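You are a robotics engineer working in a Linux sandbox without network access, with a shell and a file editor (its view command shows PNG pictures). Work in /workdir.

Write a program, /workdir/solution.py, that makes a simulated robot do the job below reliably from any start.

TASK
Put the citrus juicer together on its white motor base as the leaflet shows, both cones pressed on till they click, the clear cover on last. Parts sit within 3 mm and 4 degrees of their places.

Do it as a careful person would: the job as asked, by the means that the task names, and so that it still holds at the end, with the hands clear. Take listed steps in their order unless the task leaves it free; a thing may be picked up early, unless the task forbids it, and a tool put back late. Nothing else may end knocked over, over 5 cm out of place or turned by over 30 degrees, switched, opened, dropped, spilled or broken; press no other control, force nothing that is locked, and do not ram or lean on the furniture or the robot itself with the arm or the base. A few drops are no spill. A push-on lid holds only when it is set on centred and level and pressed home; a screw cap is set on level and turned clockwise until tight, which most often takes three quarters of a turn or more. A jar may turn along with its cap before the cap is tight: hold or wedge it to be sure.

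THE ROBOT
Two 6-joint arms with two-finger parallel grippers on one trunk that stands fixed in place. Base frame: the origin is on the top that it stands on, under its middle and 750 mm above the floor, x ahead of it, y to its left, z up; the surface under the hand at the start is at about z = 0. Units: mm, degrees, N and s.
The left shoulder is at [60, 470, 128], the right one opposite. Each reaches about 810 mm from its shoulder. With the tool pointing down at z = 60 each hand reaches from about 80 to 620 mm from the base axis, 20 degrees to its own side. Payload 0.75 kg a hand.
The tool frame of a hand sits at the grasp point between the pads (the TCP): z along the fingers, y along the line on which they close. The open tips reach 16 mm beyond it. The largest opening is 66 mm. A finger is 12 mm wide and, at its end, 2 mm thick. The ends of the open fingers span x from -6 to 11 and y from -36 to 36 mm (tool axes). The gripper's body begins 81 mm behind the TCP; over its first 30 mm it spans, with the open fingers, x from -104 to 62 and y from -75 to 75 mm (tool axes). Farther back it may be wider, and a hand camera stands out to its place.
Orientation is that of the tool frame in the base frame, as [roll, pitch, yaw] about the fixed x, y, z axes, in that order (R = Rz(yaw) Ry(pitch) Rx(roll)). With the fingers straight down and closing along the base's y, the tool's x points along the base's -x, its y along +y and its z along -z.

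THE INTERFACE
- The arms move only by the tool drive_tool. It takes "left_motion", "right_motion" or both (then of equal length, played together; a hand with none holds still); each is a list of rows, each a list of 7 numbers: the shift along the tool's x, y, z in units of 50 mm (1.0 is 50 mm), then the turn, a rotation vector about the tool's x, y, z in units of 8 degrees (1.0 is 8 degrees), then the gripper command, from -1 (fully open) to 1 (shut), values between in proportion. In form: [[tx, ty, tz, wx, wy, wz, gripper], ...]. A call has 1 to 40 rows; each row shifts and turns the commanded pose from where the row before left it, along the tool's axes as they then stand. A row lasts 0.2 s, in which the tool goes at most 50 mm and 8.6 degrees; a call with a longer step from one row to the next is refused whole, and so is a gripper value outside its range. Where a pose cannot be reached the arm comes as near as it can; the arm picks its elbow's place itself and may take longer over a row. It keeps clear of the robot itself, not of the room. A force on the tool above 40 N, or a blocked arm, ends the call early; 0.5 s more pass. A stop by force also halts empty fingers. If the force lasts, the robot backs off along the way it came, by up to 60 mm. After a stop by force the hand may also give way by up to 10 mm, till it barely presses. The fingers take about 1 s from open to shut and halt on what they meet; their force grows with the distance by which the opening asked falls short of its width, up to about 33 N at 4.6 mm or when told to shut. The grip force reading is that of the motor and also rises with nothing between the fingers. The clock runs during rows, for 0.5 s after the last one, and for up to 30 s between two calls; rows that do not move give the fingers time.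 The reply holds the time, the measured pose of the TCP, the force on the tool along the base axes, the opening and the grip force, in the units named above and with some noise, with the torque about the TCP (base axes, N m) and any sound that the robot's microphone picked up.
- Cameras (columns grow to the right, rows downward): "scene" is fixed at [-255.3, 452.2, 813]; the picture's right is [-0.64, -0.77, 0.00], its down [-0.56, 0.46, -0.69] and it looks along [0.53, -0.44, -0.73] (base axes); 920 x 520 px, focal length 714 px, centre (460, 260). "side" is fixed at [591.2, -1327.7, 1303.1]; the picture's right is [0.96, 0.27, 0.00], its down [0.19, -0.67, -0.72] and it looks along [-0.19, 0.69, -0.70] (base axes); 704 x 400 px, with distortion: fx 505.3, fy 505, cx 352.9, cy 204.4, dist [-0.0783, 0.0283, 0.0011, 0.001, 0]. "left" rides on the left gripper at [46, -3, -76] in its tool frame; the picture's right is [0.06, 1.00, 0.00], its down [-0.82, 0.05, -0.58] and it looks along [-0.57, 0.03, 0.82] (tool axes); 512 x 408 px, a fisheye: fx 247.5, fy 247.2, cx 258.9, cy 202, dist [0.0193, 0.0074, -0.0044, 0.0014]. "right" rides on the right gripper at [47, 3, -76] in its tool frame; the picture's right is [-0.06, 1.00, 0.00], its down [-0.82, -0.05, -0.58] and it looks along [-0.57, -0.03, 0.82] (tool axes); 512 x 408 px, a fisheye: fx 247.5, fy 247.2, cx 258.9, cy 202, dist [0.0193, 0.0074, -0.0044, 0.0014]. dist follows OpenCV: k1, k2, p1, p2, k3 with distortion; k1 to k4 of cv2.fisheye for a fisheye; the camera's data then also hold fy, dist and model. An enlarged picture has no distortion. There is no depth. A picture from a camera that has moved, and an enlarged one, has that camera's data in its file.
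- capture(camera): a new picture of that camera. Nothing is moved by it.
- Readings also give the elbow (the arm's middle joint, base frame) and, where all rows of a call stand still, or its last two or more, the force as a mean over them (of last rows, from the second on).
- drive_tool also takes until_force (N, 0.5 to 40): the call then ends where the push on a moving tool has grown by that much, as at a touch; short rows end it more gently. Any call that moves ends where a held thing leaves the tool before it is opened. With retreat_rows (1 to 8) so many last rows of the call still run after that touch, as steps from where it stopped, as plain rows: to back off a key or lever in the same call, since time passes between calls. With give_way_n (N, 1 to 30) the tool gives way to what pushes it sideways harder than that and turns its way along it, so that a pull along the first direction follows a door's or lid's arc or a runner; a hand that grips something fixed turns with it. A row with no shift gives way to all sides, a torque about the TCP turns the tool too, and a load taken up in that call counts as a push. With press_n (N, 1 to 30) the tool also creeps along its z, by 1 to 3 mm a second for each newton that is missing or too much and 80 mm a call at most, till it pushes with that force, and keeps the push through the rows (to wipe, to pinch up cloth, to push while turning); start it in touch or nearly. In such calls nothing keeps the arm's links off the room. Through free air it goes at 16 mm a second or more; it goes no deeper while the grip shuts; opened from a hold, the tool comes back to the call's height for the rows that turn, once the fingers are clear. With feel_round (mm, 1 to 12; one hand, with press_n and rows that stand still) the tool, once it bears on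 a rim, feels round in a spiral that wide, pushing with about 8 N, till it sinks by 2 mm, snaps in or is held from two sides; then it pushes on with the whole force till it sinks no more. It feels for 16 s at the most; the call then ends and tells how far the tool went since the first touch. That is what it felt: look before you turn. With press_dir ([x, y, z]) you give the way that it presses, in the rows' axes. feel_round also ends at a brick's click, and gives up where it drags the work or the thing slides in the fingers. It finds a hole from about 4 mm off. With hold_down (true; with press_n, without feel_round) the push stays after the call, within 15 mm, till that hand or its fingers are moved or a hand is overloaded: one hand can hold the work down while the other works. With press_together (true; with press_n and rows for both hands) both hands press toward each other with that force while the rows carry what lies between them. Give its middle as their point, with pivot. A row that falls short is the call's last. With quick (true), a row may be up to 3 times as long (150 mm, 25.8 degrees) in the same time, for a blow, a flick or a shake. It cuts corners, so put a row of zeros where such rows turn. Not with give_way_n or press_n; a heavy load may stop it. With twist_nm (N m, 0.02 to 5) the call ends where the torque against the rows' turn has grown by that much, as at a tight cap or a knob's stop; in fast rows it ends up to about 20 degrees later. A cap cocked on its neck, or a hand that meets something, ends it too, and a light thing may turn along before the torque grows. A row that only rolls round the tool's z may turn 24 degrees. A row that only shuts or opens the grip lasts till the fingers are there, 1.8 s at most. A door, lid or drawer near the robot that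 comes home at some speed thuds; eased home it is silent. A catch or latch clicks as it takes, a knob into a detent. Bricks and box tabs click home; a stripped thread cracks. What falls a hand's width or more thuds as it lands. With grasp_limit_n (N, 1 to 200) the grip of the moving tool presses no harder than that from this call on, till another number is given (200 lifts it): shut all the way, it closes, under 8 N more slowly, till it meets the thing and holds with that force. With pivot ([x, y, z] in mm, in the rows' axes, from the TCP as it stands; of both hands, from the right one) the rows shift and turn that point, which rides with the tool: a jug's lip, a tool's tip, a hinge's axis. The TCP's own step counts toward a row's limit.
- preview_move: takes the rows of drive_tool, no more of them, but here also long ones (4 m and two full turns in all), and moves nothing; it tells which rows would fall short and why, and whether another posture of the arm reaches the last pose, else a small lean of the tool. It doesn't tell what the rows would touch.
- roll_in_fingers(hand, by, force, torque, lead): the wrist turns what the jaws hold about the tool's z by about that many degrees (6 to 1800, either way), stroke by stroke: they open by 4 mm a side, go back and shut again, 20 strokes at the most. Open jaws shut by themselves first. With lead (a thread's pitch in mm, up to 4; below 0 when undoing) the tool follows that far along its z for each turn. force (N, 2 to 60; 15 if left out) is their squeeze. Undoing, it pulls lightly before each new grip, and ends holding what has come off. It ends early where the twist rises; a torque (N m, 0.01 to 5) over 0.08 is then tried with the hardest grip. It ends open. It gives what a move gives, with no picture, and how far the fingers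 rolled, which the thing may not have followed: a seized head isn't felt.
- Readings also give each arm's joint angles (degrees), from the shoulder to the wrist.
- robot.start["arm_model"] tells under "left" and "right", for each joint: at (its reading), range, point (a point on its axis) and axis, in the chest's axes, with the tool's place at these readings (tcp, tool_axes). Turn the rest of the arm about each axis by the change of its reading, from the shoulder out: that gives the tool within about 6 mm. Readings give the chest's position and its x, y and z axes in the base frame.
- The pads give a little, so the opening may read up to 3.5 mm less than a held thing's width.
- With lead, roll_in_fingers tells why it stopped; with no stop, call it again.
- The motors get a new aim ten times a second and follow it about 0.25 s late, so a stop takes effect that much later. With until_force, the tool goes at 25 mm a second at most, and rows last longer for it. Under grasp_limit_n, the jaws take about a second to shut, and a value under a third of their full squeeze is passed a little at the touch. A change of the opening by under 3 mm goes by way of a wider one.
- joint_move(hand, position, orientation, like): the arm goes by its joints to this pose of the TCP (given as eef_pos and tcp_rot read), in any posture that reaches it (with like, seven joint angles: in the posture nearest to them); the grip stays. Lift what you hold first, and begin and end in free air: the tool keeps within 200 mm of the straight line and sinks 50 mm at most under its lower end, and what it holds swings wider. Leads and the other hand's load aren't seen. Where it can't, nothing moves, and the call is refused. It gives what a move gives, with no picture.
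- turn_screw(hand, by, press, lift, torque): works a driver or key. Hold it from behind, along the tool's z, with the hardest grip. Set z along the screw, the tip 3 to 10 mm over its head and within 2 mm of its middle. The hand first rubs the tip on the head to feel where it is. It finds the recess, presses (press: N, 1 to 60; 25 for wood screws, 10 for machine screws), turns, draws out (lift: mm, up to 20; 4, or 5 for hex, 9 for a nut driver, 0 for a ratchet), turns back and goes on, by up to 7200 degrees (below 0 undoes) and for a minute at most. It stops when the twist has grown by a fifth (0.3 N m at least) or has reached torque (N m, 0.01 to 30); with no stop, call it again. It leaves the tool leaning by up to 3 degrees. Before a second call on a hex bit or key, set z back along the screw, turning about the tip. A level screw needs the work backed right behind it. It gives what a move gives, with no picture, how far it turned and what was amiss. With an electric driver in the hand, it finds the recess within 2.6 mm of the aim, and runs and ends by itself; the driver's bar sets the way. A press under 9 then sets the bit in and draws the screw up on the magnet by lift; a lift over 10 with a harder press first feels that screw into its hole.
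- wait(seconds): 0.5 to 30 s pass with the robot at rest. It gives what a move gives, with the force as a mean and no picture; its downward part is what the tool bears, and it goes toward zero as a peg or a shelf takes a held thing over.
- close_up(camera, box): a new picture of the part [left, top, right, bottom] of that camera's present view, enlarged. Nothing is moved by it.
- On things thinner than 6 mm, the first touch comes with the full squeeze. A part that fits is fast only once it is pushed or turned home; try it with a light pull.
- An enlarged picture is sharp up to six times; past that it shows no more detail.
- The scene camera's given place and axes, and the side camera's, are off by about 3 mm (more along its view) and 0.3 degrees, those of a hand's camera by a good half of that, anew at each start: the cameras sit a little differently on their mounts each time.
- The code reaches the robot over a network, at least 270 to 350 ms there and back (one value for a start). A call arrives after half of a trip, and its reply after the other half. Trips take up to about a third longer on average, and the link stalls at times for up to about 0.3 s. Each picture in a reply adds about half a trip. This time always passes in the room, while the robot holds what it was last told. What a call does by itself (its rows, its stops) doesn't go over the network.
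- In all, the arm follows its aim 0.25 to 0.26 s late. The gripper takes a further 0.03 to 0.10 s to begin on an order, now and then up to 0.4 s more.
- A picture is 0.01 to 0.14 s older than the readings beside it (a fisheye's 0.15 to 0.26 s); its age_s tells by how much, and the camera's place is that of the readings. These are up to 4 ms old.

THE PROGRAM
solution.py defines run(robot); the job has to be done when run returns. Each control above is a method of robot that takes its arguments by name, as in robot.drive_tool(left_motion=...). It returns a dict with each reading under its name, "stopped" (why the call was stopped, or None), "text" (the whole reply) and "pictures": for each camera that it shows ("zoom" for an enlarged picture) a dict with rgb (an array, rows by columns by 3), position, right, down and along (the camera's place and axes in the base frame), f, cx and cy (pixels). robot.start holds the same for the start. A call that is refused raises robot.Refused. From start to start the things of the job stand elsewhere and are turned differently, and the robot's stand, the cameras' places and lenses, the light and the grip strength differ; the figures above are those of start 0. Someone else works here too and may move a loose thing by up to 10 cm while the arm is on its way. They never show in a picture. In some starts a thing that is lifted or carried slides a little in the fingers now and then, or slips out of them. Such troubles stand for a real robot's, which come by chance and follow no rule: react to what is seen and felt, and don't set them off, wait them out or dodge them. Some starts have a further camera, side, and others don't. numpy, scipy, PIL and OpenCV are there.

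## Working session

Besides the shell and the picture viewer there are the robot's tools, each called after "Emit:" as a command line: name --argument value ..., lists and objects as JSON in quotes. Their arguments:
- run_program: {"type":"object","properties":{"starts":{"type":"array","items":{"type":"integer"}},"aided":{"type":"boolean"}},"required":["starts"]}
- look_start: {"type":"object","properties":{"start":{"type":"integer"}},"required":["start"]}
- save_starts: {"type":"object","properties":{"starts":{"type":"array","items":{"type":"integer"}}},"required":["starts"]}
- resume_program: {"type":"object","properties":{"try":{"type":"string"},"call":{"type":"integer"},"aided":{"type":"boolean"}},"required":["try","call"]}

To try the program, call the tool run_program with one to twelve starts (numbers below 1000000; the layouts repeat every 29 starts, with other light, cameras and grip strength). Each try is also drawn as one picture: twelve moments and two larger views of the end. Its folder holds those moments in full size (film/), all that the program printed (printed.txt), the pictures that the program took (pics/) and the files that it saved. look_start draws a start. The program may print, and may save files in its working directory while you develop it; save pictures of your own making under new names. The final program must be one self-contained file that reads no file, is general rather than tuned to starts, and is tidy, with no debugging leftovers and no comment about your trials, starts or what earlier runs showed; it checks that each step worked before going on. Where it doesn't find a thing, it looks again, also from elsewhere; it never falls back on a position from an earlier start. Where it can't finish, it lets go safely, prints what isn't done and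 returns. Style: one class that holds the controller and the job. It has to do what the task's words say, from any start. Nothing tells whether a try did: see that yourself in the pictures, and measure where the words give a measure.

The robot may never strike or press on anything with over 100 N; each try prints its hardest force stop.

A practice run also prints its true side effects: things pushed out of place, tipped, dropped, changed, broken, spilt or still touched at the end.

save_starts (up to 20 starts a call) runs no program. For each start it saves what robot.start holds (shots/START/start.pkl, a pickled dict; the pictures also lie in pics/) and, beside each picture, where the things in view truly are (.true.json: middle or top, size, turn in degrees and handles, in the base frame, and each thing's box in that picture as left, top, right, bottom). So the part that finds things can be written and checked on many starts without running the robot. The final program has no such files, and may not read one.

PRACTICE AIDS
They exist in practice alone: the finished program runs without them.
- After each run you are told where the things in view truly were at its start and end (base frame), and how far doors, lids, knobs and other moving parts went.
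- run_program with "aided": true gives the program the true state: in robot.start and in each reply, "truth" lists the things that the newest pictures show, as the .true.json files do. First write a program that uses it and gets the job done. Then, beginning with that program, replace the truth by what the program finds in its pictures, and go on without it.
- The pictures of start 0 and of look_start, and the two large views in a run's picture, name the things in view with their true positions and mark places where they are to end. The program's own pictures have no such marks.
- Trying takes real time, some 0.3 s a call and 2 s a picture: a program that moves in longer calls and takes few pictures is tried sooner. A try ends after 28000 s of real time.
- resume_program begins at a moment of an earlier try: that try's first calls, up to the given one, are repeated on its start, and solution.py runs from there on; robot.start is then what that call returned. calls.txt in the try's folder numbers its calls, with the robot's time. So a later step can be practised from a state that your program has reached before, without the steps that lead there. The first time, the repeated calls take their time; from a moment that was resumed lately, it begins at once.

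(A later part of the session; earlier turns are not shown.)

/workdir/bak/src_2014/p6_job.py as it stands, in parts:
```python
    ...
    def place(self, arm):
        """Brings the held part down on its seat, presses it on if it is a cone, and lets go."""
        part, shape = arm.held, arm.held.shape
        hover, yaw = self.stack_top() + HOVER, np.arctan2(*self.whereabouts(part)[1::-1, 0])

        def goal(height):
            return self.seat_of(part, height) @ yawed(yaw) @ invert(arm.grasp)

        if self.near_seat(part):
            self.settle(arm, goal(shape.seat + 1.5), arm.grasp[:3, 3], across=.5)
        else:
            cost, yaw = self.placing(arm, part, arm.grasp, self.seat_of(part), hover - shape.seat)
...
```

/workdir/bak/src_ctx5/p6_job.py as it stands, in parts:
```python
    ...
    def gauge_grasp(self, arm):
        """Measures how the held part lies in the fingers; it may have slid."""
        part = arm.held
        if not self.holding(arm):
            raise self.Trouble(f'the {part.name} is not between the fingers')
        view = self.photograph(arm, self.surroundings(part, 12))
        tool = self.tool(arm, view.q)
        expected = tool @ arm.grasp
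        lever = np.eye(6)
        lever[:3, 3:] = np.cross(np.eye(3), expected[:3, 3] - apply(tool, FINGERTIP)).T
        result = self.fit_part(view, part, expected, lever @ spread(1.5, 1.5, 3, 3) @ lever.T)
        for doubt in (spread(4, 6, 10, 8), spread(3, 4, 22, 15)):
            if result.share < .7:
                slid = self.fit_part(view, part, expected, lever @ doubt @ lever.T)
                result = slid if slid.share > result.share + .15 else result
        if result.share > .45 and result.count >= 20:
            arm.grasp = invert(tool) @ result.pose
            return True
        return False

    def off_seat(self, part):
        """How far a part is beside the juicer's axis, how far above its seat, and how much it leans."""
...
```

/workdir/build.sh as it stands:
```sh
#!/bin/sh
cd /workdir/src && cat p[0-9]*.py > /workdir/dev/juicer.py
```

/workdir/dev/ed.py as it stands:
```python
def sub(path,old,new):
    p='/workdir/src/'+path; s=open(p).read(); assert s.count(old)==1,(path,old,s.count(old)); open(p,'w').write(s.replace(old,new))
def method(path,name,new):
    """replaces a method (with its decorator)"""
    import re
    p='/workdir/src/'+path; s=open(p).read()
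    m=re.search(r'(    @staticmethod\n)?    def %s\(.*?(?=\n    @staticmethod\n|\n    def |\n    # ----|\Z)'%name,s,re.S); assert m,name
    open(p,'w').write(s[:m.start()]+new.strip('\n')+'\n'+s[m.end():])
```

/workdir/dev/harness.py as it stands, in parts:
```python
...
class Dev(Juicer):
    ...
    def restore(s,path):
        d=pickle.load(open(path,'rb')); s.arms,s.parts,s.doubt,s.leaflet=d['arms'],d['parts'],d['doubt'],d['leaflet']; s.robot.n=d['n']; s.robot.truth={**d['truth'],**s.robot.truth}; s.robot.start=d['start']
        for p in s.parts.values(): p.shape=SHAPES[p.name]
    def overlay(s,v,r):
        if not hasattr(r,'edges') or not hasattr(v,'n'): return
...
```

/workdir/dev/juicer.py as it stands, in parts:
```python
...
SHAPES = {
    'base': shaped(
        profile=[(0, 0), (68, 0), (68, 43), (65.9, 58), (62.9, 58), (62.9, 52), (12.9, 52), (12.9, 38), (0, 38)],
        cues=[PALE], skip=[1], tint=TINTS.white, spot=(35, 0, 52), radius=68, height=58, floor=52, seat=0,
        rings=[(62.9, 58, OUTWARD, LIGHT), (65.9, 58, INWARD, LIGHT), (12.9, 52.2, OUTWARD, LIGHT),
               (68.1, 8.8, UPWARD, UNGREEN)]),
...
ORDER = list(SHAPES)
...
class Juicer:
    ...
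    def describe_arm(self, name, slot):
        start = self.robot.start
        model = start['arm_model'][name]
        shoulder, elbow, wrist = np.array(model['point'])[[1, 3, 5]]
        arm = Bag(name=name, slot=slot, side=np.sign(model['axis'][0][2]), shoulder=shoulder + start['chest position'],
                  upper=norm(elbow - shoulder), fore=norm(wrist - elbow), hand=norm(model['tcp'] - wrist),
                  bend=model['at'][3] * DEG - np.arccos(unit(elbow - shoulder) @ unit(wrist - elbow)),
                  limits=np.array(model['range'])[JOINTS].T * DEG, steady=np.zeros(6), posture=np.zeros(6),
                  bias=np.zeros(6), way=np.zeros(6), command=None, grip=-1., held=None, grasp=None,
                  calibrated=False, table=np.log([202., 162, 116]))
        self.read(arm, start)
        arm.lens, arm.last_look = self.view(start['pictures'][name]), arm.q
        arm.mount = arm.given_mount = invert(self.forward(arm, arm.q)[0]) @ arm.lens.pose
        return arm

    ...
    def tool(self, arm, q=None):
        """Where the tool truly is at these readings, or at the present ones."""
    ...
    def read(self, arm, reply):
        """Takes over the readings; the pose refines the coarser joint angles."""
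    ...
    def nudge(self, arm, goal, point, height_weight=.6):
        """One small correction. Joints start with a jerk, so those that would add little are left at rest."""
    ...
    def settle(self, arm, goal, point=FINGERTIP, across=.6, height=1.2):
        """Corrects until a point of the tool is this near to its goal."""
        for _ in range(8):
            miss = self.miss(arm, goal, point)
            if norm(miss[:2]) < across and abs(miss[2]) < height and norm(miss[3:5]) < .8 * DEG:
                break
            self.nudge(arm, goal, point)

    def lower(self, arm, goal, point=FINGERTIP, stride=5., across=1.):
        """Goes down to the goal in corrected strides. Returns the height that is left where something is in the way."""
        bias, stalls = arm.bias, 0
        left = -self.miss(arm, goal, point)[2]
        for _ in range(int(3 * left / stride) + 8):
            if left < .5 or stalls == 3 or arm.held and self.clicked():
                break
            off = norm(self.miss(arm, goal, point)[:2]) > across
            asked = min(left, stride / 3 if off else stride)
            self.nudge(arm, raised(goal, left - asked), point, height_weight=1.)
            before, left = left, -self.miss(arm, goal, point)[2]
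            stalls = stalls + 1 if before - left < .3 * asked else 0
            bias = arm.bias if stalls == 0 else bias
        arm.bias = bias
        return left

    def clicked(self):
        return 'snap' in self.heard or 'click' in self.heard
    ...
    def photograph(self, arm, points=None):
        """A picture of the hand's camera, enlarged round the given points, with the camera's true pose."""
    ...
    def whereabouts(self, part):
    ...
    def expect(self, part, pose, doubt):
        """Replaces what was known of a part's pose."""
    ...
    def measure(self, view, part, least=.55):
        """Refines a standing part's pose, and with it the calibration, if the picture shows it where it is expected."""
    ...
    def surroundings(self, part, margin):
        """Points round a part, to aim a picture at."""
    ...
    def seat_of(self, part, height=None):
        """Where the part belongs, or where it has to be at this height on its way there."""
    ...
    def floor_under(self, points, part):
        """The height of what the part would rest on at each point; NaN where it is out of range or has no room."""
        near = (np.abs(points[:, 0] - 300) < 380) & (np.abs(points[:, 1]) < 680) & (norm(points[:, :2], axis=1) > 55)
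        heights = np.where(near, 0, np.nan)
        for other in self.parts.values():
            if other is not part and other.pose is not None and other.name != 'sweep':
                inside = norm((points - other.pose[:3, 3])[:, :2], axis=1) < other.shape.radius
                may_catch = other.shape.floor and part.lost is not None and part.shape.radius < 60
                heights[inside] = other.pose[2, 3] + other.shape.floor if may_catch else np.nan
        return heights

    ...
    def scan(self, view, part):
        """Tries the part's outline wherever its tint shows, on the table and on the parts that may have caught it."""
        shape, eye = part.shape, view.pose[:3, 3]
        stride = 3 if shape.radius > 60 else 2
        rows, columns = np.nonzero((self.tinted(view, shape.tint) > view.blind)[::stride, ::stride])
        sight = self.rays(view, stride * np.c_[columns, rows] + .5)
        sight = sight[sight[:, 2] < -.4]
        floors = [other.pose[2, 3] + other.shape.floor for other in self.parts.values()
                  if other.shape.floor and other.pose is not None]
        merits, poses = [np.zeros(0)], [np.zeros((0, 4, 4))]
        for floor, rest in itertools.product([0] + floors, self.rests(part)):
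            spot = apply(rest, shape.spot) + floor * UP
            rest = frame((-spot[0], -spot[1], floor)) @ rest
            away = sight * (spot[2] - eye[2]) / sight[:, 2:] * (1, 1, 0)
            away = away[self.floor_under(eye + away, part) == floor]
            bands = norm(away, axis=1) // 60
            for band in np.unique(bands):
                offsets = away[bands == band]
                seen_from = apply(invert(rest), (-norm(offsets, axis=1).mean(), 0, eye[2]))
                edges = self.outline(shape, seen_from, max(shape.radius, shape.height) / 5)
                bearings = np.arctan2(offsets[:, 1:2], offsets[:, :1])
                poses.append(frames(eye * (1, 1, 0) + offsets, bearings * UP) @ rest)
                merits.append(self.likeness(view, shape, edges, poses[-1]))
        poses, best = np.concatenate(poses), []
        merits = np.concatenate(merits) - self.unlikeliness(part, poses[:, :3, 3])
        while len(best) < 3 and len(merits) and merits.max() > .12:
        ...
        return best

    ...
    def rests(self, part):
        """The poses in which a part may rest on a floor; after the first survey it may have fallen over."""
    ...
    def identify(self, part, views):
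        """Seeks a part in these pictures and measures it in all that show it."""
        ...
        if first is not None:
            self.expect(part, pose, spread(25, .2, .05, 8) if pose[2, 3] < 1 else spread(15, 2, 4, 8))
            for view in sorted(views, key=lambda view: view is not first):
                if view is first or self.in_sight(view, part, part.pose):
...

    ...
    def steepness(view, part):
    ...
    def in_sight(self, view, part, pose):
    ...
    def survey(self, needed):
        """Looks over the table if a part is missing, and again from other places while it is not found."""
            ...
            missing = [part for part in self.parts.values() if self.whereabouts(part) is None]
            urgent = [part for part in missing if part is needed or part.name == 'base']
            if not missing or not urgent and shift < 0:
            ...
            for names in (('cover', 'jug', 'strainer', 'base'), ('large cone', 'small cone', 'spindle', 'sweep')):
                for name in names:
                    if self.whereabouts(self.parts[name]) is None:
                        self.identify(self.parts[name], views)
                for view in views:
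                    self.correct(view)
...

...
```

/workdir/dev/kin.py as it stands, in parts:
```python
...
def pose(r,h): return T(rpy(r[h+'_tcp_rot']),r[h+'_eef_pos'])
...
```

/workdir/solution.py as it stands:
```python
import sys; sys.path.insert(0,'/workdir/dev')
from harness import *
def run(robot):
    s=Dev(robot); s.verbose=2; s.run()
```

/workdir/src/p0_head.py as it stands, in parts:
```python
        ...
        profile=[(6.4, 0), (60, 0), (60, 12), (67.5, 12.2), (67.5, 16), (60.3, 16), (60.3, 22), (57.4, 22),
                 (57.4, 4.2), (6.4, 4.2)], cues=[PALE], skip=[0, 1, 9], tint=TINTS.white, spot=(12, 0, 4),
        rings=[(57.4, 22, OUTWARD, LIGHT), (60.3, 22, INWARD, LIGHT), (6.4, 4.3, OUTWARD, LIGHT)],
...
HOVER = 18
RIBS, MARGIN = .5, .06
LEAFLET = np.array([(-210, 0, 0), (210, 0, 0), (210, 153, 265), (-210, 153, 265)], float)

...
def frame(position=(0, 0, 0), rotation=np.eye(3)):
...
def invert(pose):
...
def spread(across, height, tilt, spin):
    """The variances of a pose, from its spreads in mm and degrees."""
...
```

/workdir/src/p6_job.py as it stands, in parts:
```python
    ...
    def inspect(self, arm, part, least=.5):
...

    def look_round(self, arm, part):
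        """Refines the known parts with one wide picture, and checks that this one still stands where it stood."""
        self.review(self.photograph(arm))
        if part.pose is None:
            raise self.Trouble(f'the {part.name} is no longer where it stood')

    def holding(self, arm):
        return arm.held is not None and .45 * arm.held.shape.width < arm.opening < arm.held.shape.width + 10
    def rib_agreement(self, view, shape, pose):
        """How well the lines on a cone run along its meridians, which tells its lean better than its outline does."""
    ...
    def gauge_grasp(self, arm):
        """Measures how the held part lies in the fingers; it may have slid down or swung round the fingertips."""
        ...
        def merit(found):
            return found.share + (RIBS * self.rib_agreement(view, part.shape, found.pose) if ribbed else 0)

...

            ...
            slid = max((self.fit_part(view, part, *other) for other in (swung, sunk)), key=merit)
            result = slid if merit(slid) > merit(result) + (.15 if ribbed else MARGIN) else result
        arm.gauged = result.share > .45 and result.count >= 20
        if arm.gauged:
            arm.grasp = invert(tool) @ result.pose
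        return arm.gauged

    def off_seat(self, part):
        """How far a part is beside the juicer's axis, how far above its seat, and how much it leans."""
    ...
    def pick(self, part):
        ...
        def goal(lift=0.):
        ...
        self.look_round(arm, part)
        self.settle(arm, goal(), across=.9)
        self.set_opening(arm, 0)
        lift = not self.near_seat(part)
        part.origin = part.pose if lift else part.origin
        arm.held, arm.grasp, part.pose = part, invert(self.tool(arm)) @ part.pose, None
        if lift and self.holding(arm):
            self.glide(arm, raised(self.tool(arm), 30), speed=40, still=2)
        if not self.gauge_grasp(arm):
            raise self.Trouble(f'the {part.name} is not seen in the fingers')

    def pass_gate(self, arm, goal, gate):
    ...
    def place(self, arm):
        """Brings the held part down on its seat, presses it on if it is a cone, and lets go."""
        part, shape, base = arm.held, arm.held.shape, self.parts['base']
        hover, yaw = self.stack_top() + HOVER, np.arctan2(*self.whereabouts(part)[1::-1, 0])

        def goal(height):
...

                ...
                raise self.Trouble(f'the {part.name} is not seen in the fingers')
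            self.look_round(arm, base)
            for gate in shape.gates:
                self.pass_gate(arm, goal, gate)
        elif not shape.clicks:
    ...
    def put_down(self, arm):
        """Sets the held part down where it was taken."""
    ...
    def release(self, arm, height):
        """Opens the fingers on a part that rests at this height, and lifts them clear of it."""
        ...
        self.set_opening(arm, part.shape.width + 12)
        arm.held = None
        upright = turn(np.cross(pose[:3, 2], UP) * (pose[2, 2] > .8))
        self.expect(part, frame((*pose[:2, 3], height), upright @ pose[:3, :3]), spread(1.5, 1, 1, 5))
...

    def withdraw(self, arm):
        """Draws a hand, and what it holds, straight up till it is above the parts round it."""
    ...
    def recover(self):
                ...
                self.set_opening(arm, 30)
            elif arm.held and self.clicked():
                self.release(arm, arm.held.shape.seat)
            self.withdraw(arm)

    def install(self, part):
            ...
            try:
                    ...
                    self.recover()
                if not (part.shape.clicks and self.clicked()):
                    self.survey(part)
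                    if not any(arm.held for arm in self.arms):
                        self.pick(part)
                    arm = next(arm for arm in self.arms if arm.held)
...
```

View /workdir/pics/m.png

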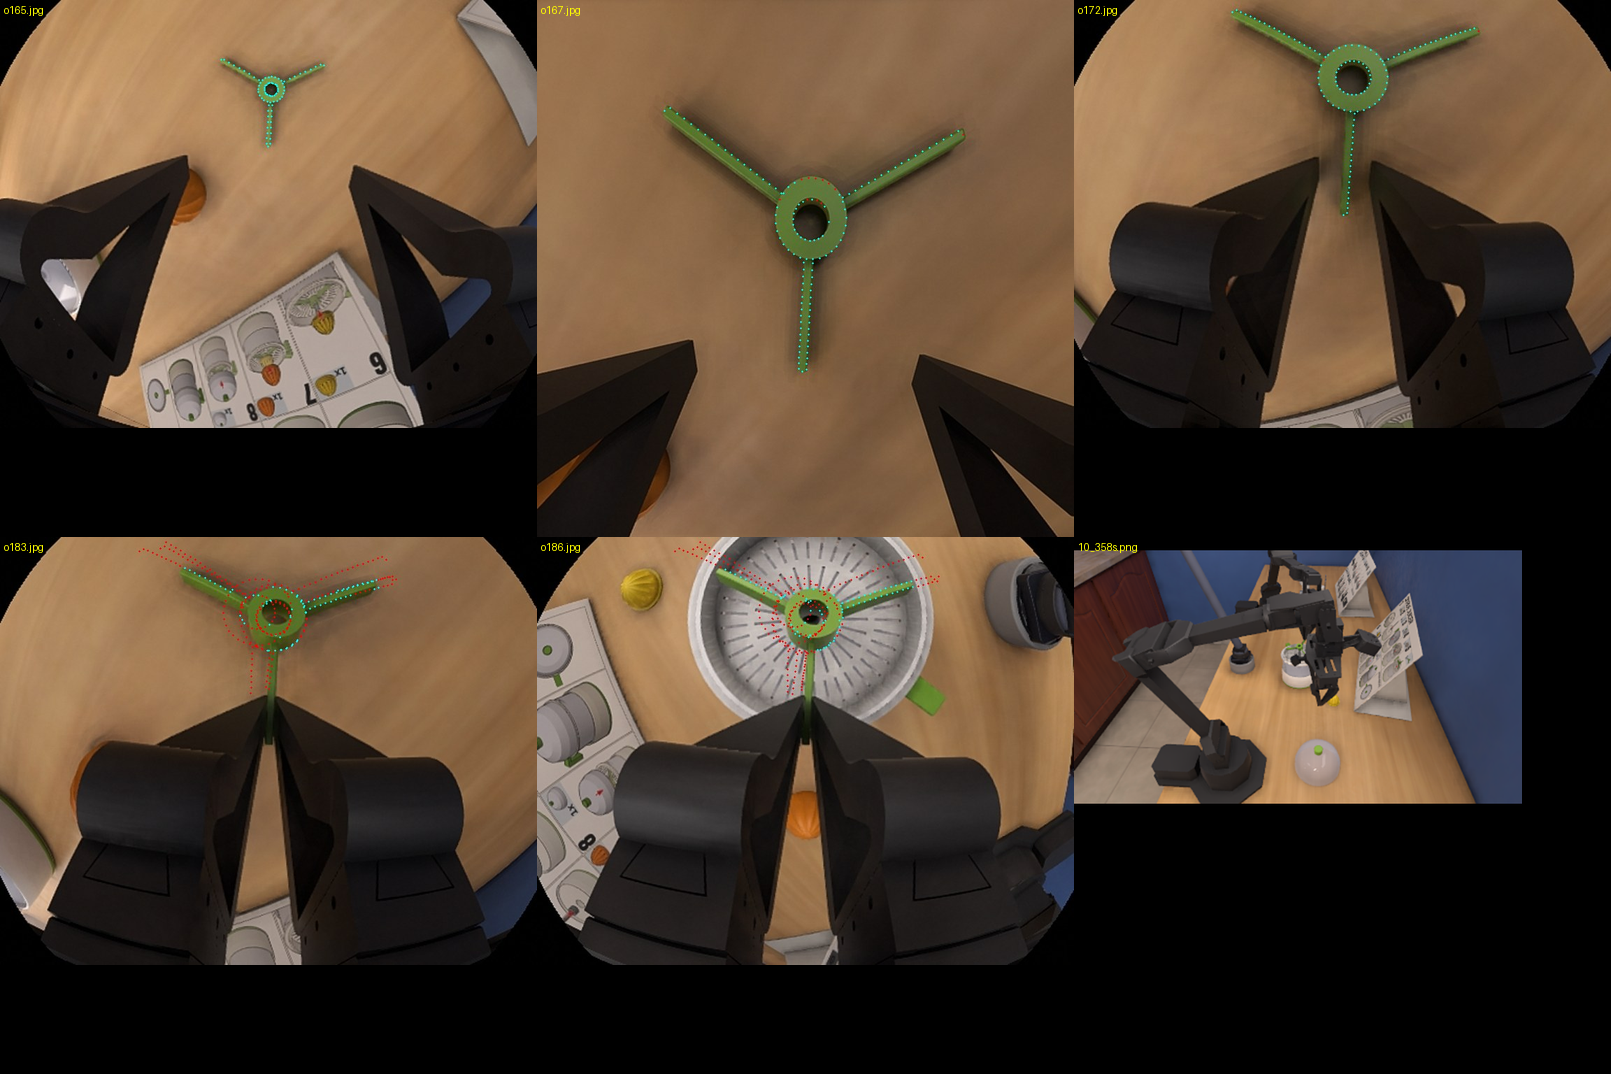

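```bash
cd /workdir/dev; cat /tmp/g3.txt; cp -r ../src ../bak/src_ctx6a; python3 - <<'E'
from ed import *
sub('p0_head.py',"RIBS, MARGIN = .5, .06\n","")
sub('p0_head.py',"spot=(12, 0, 4)","spot=(-61, 0, 18)")
sub('p6_job.py',"(RIBS * self.rib_agreement(view, part.shape, found.pose) if ribbed else 0)","(self.rib_agreement(view, part.shape, found.pose) / 2 if ribbed else 0)")
sub('p6_job.py',"(.15 if ribbed else MARGIN)","(.15 if ribbed else .06)")
sub('p6_job.py',"""        arm.gauged = result.share > .45 and result.count >= 20
        if arm.gauged:
            arm.grasp = invert(tool) @ result.pose
        return arm.gauged
""","""        seen = result.share > .45 and result.count >= 20
        arm.unseen = 0 if seen else arm.unseen + 1
        if seen:
            arm.grasp = invert(tool) @ result.pose
        return seen
""")
sub('p1_kin.py',"held=None, grasp=None,\n                  calibrated=False,","held=None, grasp=None,\n                  unseen=0, calibrated=False,")
sub('p2_motion.py','''"""Corrects until a point of the tool is this near to its goal."""''','''"""Corrects until a point of the tool is this near to its goal, and tells whether it got there."""''')
sub('p2_motion.py',"""                break
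            self.nudge(arm, goal, point)
""","""                return True
            self.nudge(arm, goal, point)
        return False
""")
sub('p6_job.py',"""        self.settle(arm, goal(), across=.9)
""","""        bias = arm.bias
        if not self.settle(arm, goal(), across=.9):
            arm.bias = bias
            self.settle(arm, goal(2), across=1.2, height=.8)
""")
sub('p6_job.py',"arm.held, arm.grasp, part.pose = part, invert(self.tool(arm)) @ part.pose, None","arm.held, arm.grasp, arm.unseen, part.pose = part, invert(self.tool(arm)) @ part.pose, 0, None")
# moved stack
method('p6_job.py','look_round','''
    def look_round(self, arm, sought=None):
        """Refines the known parts with one wide picture, and checks that the juicer and a sought part are still there."""
        self.review(self.photograph(arm), sought)
        for part in filter(None, (sought, self.landmark())):
            if part.pose is None:
                raise self.Trouble(f'the {part.name} is no longer where it stood')
''')
method('p5_search.py','review','''
    def landmark(self):
        """The part by which the half-built juicer is known."""
        return self.parts['strainer' if self.parts['strainer'].seated else 'base']

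    def review(self, view, sought=None):
        """Refines the parts that a picture shows well, and forgets the movable ones that are no longer there."""
        for part in self.parts.values():
            if part.pose is not None and (part is sought or self.in_sight(view, part, part.pose)):
                result = self.measure(view, part, least=.68)
                plain = part is sought or self.steepness(view, part) > .5 and result.seen > .8
                if plain and result.shown > 20 and result.share < .3 and (not part.seated or part is self.landmark()):
                    self.forget(part)
''')
method('p5_search.py','forget','''
    def forget(self, part):
        part.mistaken.append(part.pose[:3, 3])
        for other in self.parts.values():
            if other is part or other.seated and part.seated:
                other.pose = None

    def restack(self, landmark):
        """Takes the other seated parts to be where the landmark is, and as uncertain."""
        for part in self.parts.values():
            if part.seated and part is not landmark:
                self.expect(part, frame((*landmark.pose[:2, 3], part.shape.seat)), spread(1, .3, .3, 8))
                across, same = (slice(slot.start, slot.start + 2) for slot in (part.slot, landmark.slot))
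                self.doubt[across, :] += self.doubt[same, :]
                self.doubt[:, across] += self.doubt[:, same]
''')
sub('p5_search.py',"heights = np.where(near, 0, np.nan)","heights = np.where(near, part.seated * part.shape.seat, np.nan)")
sub('p5_search.py',"itertools.product([0] + floors, self.rests(part))","itertools.product([part.seated * shape.seat] + floors, self.rests(part))")
sub('p5_search.py',"""            self.expect(part, pose, spread(25, .2, .05, 8) if pose[2, 3] < 1 else spread(15, 2, 4, 8))
""","""            self.expect(part, pose, spread(25, .2, .05, 8) if part.seated or pose[2, 3] < 1 else spread(15, 2, 4, 8))
            if part.seated:
                self.restack(part)
""")
sub('p5_search.py',"""                for name in names:
                    if self.whereabouts(self.parts[name]) is None:
                        self.identify(self.parts[name], views)
""","""                for part in (self.parts[name] for name in names):
                    if self.whereabouts(part) is None and (not part.seated or part is self.landmark()):
                        self.identify(part, views)
""")
sub('p5_search.py',"if part is needed or part.name == 'base']","if part is needed or part is self.landmark()]")
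sub('p6_job.py',"""            self.gauge_grasp(arm)
            self.look_round(arm, self.parts['base'])
""","""            self.gauge_grasp(arm)
            self.look_round(arm)
""")
sub('p6_job.py',"part, shape, base = arm.held, arm.held.shape, self.parts['base']\n        hover","part, shape = arm.held, arm.held.shape\n        hover")
sub('p6_job.py',"""            self.look_round(arm, base)
            for gate""","""            self.look_round(arm, self.landmark())
            for gate""")
sub('p6_job.py',"""                break
            self.look_round(arm, base)
""","""                break
            self.look_round(arm)
""")
sub('p6_job.py',"""        arm.held = None
        upright""","""        arm.held, part.seated = None, part.shape.clicks and self.clicked()
        upright""")
sub('p6_job.py',"""        self.review(self.photograph(arm))
        seen = part.pose is not None and self.inspect(arm, part, least=.45).accepted
        if part.shape.clicks and self.clicked():
            return
""","""        self.look_round(arm)
        seen = part.pose is not None and self.inspect(arm, part, least=.45).accepted
        if part.seated:
            return
""")
sub('p6_job.py',"""            elif arm.held and self.clicked():
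                self.release(arm, arm.held.shape.seat)
            self.withdraw(arm)
""","""            elif arm.held and arm.held.shape.clicks and self.clicked():
                self.release(arm, arm.held.shape.seat)
            self.withdraw(arm)
            if arm.held and arm.unseen > 1:
                self.put_down(arm)
""")
sub('p6_job.py',"""                if not (part.shape.clicks and self.clicked()):
                    self.survey(part)
                    if not any""","""                self.survey(part)
                if not part.seated:
                    if not any""")
sub('p6_job.py',"""                if part.pose is None:
                    self.expect(part, self.seat_of(part), spread(1, .5, .5, 5))
""","")
E
../build.sh; grep -n "look_from_side" -A10 juicer.py | head -40; cat t_cand.py
```

```text
spindle 8
   (0, 0) xy mean 0.1 max 0.2 | z mean 0.1 max 0.5 | tilt mean 0.1 max 0 n>6: 0 | failed 0
   (8, 0) xy mean 0.1 max 0.3 | z mean 0.3 max 0.8 | tilt mean 0.2 max 0 n>6: 0 | failed 0
   (-8, 0) xy mean 0.1 max 0.3 | z mean 0.2 max 0.6 | tilt mean 0.1 max 0 n>6: 0 | failed 0
   (20, 0) xy mean 0.1 max 0.3 | z mean 0.3 max 0.7 | tilt mean 0.2 max 0 n>6: 0 | failed 0
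   (-20, 0) xy mean 0.1 max 0.2 | z mean 0.2 max 0.5 | tilt mean 0.2 max 0 n>6: 0 | failed 0
   (0, 7) xy mean 0.4 max 1.0 | z mean 1.9 max 7.5 | tilt mean 0.9 max 2 n>6: 0 | failed 0
jug 7
   (0, 0) xy mean 0.0 max 0.0 | z mean 0.0 max 0.1 | tilt mean 0.0 max 0 n>6: 0 | failed 0
   (8, 0) xy mean 0.1 max 0.2 | z mean 0.0 max 0.1 | tilt mean 0.1 max 0 n>6: 0 | failed 0
   (-8, 0) xy mean 0.1 max 0.1 | z mean 0.0 max 0.1 | tilt mean 0.1 max 0 n>6: 0 | failed 0
   (20, 0) xy mean 0.0 max 0.1 | z mean 0.0 max 0.1 | tilt mean 0.1 max 0 n>6: 0 | failed 0
   (-20, 0) xy mean 0.0 max 0.1 | z mean 0.0 max 0.1 | tilt mean 0.0 max 0 n>6: 0 | failed 0
   (0, 7) xy mean 0.0 max 0.1 | z mean 0.0 max 0.1 | tilt mean 0.1 max 0 n>6: 0 | failed 0
strainer 6
   (0, 0) xy mean 0.1 max 0.5 | z mean 0.2 max 0.7 | tilt mean 0.2 max 1 n>6: 0 | failed 0
   (8, 0) xy mean 0.1 max 0.5 | z mean 0.2 max 0.8 | tilt mean 0.4 max 1 n>6: 0 | failed 0
   (-8, 0) xy mean 0.1 max 0.5 | z mean 0.2 max 0.7 | tilt mean 0.3 max 1 n>6: 0 | failed 0
   (20, 0) xy mean 0.1 max 0.5 | z mean 0.2 max 0.9 | tilt mean 0.3 max 1 n>6: 0 | failed 0
   (-20, 0) xy mean 0.1 max 0.5 | z mean 0.2 max 0.9 | tilt mean 0.2 max 1 n>6: 0 | failed 0
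   (0, 7) xy mean 0.1 max 0.5 | z mean 0.2 max 0.9 | tilt mean 0.3 max 1 n>6: 0 | failed 0
348.064820766449
1341:    def look_from_side(self, arm, part):
1342-        """Measures a seated part against the base, in a slanting picture that shows both."""
1343-        base = self.parts['base']
1344-        middle = base.pose[:3, 3] + UP * self.top_of(part) / 2
1345-        heading = np.arctan2(*(middle - arm.shoulder)[1::-1])
1346-        self.go_to(arm, hand_pose(middle, heading, 35 * DEG) @ frame((0, 0, -175)), still=2)
1347-        level = turn(np.cross(part.pose[:3, 2], UP)) @ part.pose[:3, :3]
1348-        self.expect(part, frame((*part.pose[:2, 3], part.shape.seat), level), spread(1, .2, .15, 5))
1349-        self.review(self.photograph(arm, np.r_[self.surroundings(base, 6), self.surroundings(part, 6)]))
1350-
1351-    def confirm(self, arm, part, tolerance):
--
1368:            self.look_from_side(arm, part)
1369-            if part.pose is None or self.off_seat(part)[0] > tolerance:
1370-                raise self.Trouble(f'the {part.name} sits off centre')
1371-
1372-    def recover(self):
1373-        """Draws the hands back from whatever they were at."""
1374-        for arm in self.arms:
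1375-            if arm.held and not self.holding(arm):
1376-                arm.held.lost, arm.held = self.tool(arm)[:3, 3], None
1377-                self.set_opening(arm, 30)
1378-            elif arm.held and arm.held.shape.clicks and self.clicked():
import os; os.environ['OMP_NUM_THREADS']=os.environ['OPENBLAS_NUM_THREADS']='1'
import sys,glob; sys.path.insert(0,'/workdir/dev')
from off import *
from multiprocessing import Pool
cv2.setNumThreads(1)
def one(run):
    s,views=first_survey(run); s.note=lambda *a:None; out=[]; orig=s.candidates
    def spy(*a):
        s.c=list(orig(*a)); return s.c
    s.candidates=spy
    for names in (('cover','jug','strainer','base'),('large cone','small cone','spindle','sweep')):
        for n in names:
            p=s.parts[n]; t=truepose(s.robot.truth[n])
            s.identify(p,views)
            c=[(q,norm((pose-t)[:2,3])) for q,pose,_ in s.c]
            e=-1 if p.pose is None else norm((p.pose-t)[:2,3])
            out.append('%s %2d/%2d%s'%(n[:2],100*max([q for q,d in c if d<50]+[0]),100*max([q for q,d in c if d>=50]+[0]),'' if 0<=e<35 else ' !!%d'%e))
        for v in views: s.correct(v)
        if s.leaflet is None: s.find_leaflet(views)
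        for v in views if s.leaflet is not None else (): s.blank(v,apply(s.leaflet,LEAFLET))
    return run[-11:]+' '+' '.join(out)+('' if s.leaflet is not None else ' NO LEAFLET')
with Pool(2) as P:
    for r in P.imap(one,[r for r in RUNS if len(sys.argv)<2 or any(a in r for a in sys.argv[1:])]): print(r,flush=True)
```

```bash
cd /workdir/dev; python3 - <<'E'
from ed import *
method('p6_job.py','look_round','''
    def look_round(self, arm, sought=None, points=None):
        """Refines the known parts with one picture, and checks that the juicer and a sought part are still there."""
        self.review(self.photograph(arm, points), sought)
        for part in filter(None, (sought, self.landmark())):
            if part.pose is None:
                raise self.Trouble(f'the {part.name} is no longer where it stood')
''')
sub('p6_job.py',"self.review(self.photograph(arm, np.r_[self.surroundings(base, 6), self.surroundings(part, 6)]))","self.look_round(arm, part, np.r_[self.surroundings(base, 6), self.surroundings(part, 6)])")
sub('p6_job.py',"if part.pose is None or self.off_seat(part)[0] > tolerance:","if self.off_seat(part)[0] > tolerance:")
s=open('off.py').read()
s=s.replace("    for p in s.parts.values(): p.shape=SHAPES[p.name]\n","    for p in s.parts.values(): p.shape=SHAPES[p.name]; vars(p).update({**dict(lost=None,mistaken=[],origin=None,presses=0),**vars(p)})\n    for a in s.arms: a.unseen=0\n")
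open('off.py','w').write(s)
open('harness.py','a').write('''class Shifter(Dev):
    """practice only: shifts the belief about the stack before a part is brought, as if the stack had been moved"""
    shifts=()
    def place(s,arm):
        if arm.held.name in s.shifts:
            s.shifts=[n for n in s.shifts if n!=arm.held.name]
            rng=np.random.default_rng(s.robot.n); a=rng.uniform(0,7); d=rng.uniform(15,100)*np.array([np.cos(a),np.sin(a),0])
            for p in s.parts.values():
                if p.seated: p.pose=frame(d)@p.pose
            s.note('!!','shift',arm.held.name,d)
        super().place(arm)
    def note(s,*w):
        super().note(*w)
        if w[0]=='identify' and s.surveys>1: print('  identify',w[1:])
''')
open('sol_shifter.py','w').write('''import sys; sys.path.insert(0,'/workdir/dev')
from harness import *
def run(robot):
    s=Shifter(robot); s.verbose=2; s.shifts=ORDER; s.run()
''')
E
../build.sh; cp sol_shifter.py ../solution.py; timeout 560 python3 t_cand.py 029_ 020_ 018_
```

```text
018_start30 co 87/ 0 ju 48/ 0 st 60/31 ba 59/ 0 la 73/ 0 sm 69/ 0 sp 79/44 sw 51/ 0
018_start31 co 87/ 0 ju 53/ 0 st 67/ 0 ba 63/ 0 la 82/ 0 sm 64/ 0 sp 82/39 sw 65/ 0
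018_start32 co 87/ 0 ju 47/ 0 st 58/ 0 ba 63/ 0 la 83/ 0 sm 68/ 0 sp 83/46 sw 69/ 0
018_start33 co 87/ 0 ju 46/ 0 st 68/ 0 ba 63/ 0 la 77/ 0 sm 60/ 0 sp 77/46 sw 70/ 0
018_start35 co 86/36 ju 57/ 0 st 59/25 ba 56/ 0 la 80/ 0 sm 61/ 0 sp 81/38 sw 70/ 0
018_start36 co 62/ 0 ju 57/ 0 st 59/29 ba 60/ 0 la 83/ 0 sm 57/ 0 sp 81/40 sw 57/ 0
018_start38 co 87/ 0 ju 50/ 0 st 66/33 ba 60/ 0 la 70/ 0 sm 73/ 0 sp 84/46 sw 76/ 0
018_start39 co 93/ 0 ju 56/ 0 st 70/25 ba 61/ 0 la 82/ 0 sm 64/ 0 sp 82/41 sw 61/ 0
018_start42 co 87/ 0 ju 57/ 0 st 69/27 ba 61/ 0 la 79/ 0 sm 61/ 0 sp 76/50 sw 63/ 0
018_start54 co 86/ 0 ju 53/ 0 st 63/ 0 ba 57/ 0 la 86/ 0 sm 58/ 0 sp 83/46 sw 74/ 0
020_start40 co 90/ 0 ju 58/ 0 st 67/ 0 ba 61/ 0 la 82/ 0 sm 72/ 0 sp 66/39 sw 64/ 0
020_start41 co 76/ 0 ju 55/ 0 st 68/27 ba 57/ 0 la 83/ 0 sm 75/ 0 sp 80/48 sw 57/ 0
020_start45 co 83/ 0 ju 53/ 0 st 59/ 0 ba 55/ 0 la 89/ 0 sm 58/ 0 sp 80/42 sw 65/ 0
020_start46 co 88/ 0 ju 53/ 0 st 66/23 ba 58/ 0 la 64/ 0 sm 59/ 0 sp 78/45 sw 61/ 0
020_start47 co 68/38 ju 48/ 0 st 44/27 ba 42/ 0 la 73/ 0 sm 51/ 0 sp 67/36 sw 62/ 0
020_start48 co 89/ 0 ju 54/ 0 st 61/ 0 ba 53/ 0 la 81/ 0 sm 62/ 0 sp 81/44 sw 62/ 0
020_start49 co 80/38 ju 57/26 st 67/32 ba 59/ 0 la 81/ 0 sm 69/ 0 sp 84/41 sw 71/ 0
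020_start50 co 76/ 0 ju 58/ 0 st 59/28 ba 54/ 0 la 76/ 0 sm 64/ 0 sp 87/56 sw 62/ 0
029_start56 co 85/38 ju 57/ 0 st 72/30 ba 63/ 0 la 82/ 0 sm 70/ 0 sp 83/43 sw 69/ 0
029_start57 co 87/ 0 ju 60/ 0 st 67/33 ba 57/ 0 la 81/ 0 sm 55/ 0 sp 81/43 sw 67/ 0
029_start58 co 88/ 0 ju 52/ 0 st 66/32 ba 59/ 0 la 72/ 0 sm 68/ 0 sp 81/46 sw 72/ 0
029_start59 co 86/ 0 ju 50/ 0 st 65/35 ba 60/ 0 la 70/ 0 sm 65/ 0 sp 80/49 sw 75/ 0
029_start60 co 89/ 0 ju 54/ 0 st 61/ 0 ba 54/ 0 la 78/ 0 sm 55/ 0 sp 80/45 sw 57/ 0
029_start61 co 92/ 0 ju 53/ 0 st 56/ 0 ba 60/ 0 la 82/ 0 sm 64/ 0 sp 83/44 sw 61/ 0
029_start62 co 86/ 0 ju 54/ 0 st 68/32 ba 62/ 0 la 82/ 0 sm 65/ 0 sp 77/45 sw 70/ 0
029_start63 co 86/ 0 ju 55/ 0 st 68/ 0 ba 55/ 0 la 86/ 0 sm 73/ 0 sp 78/43 sw 68/ 0
029_start64 co 86/36 ju 61/ 0 st 65/26 ba 63/ 0 la 80/ 0 sm 63/ 0 sp 84/44 sw 72/ 0
029_start65 co 68/ 0 ju 52/ 0 st 58/ 0 ba 57/ 0 la 77/ 0 sm 60/ 0 sp 81/38 sw 52/ 0
029_start66 co 85/40 ju 56/ 0 st 59/ 0 ba 58/ 0 la 83/ 0 sm 72/ 0 sp 85/41 sw 78/ 0
029_start67 co 86/ 0 ju 53/ 0 st 66/ 0 ba 58/ 0 la 67/ 0 sm 58/ 0 sp 85/43 sw 72/ 0
```

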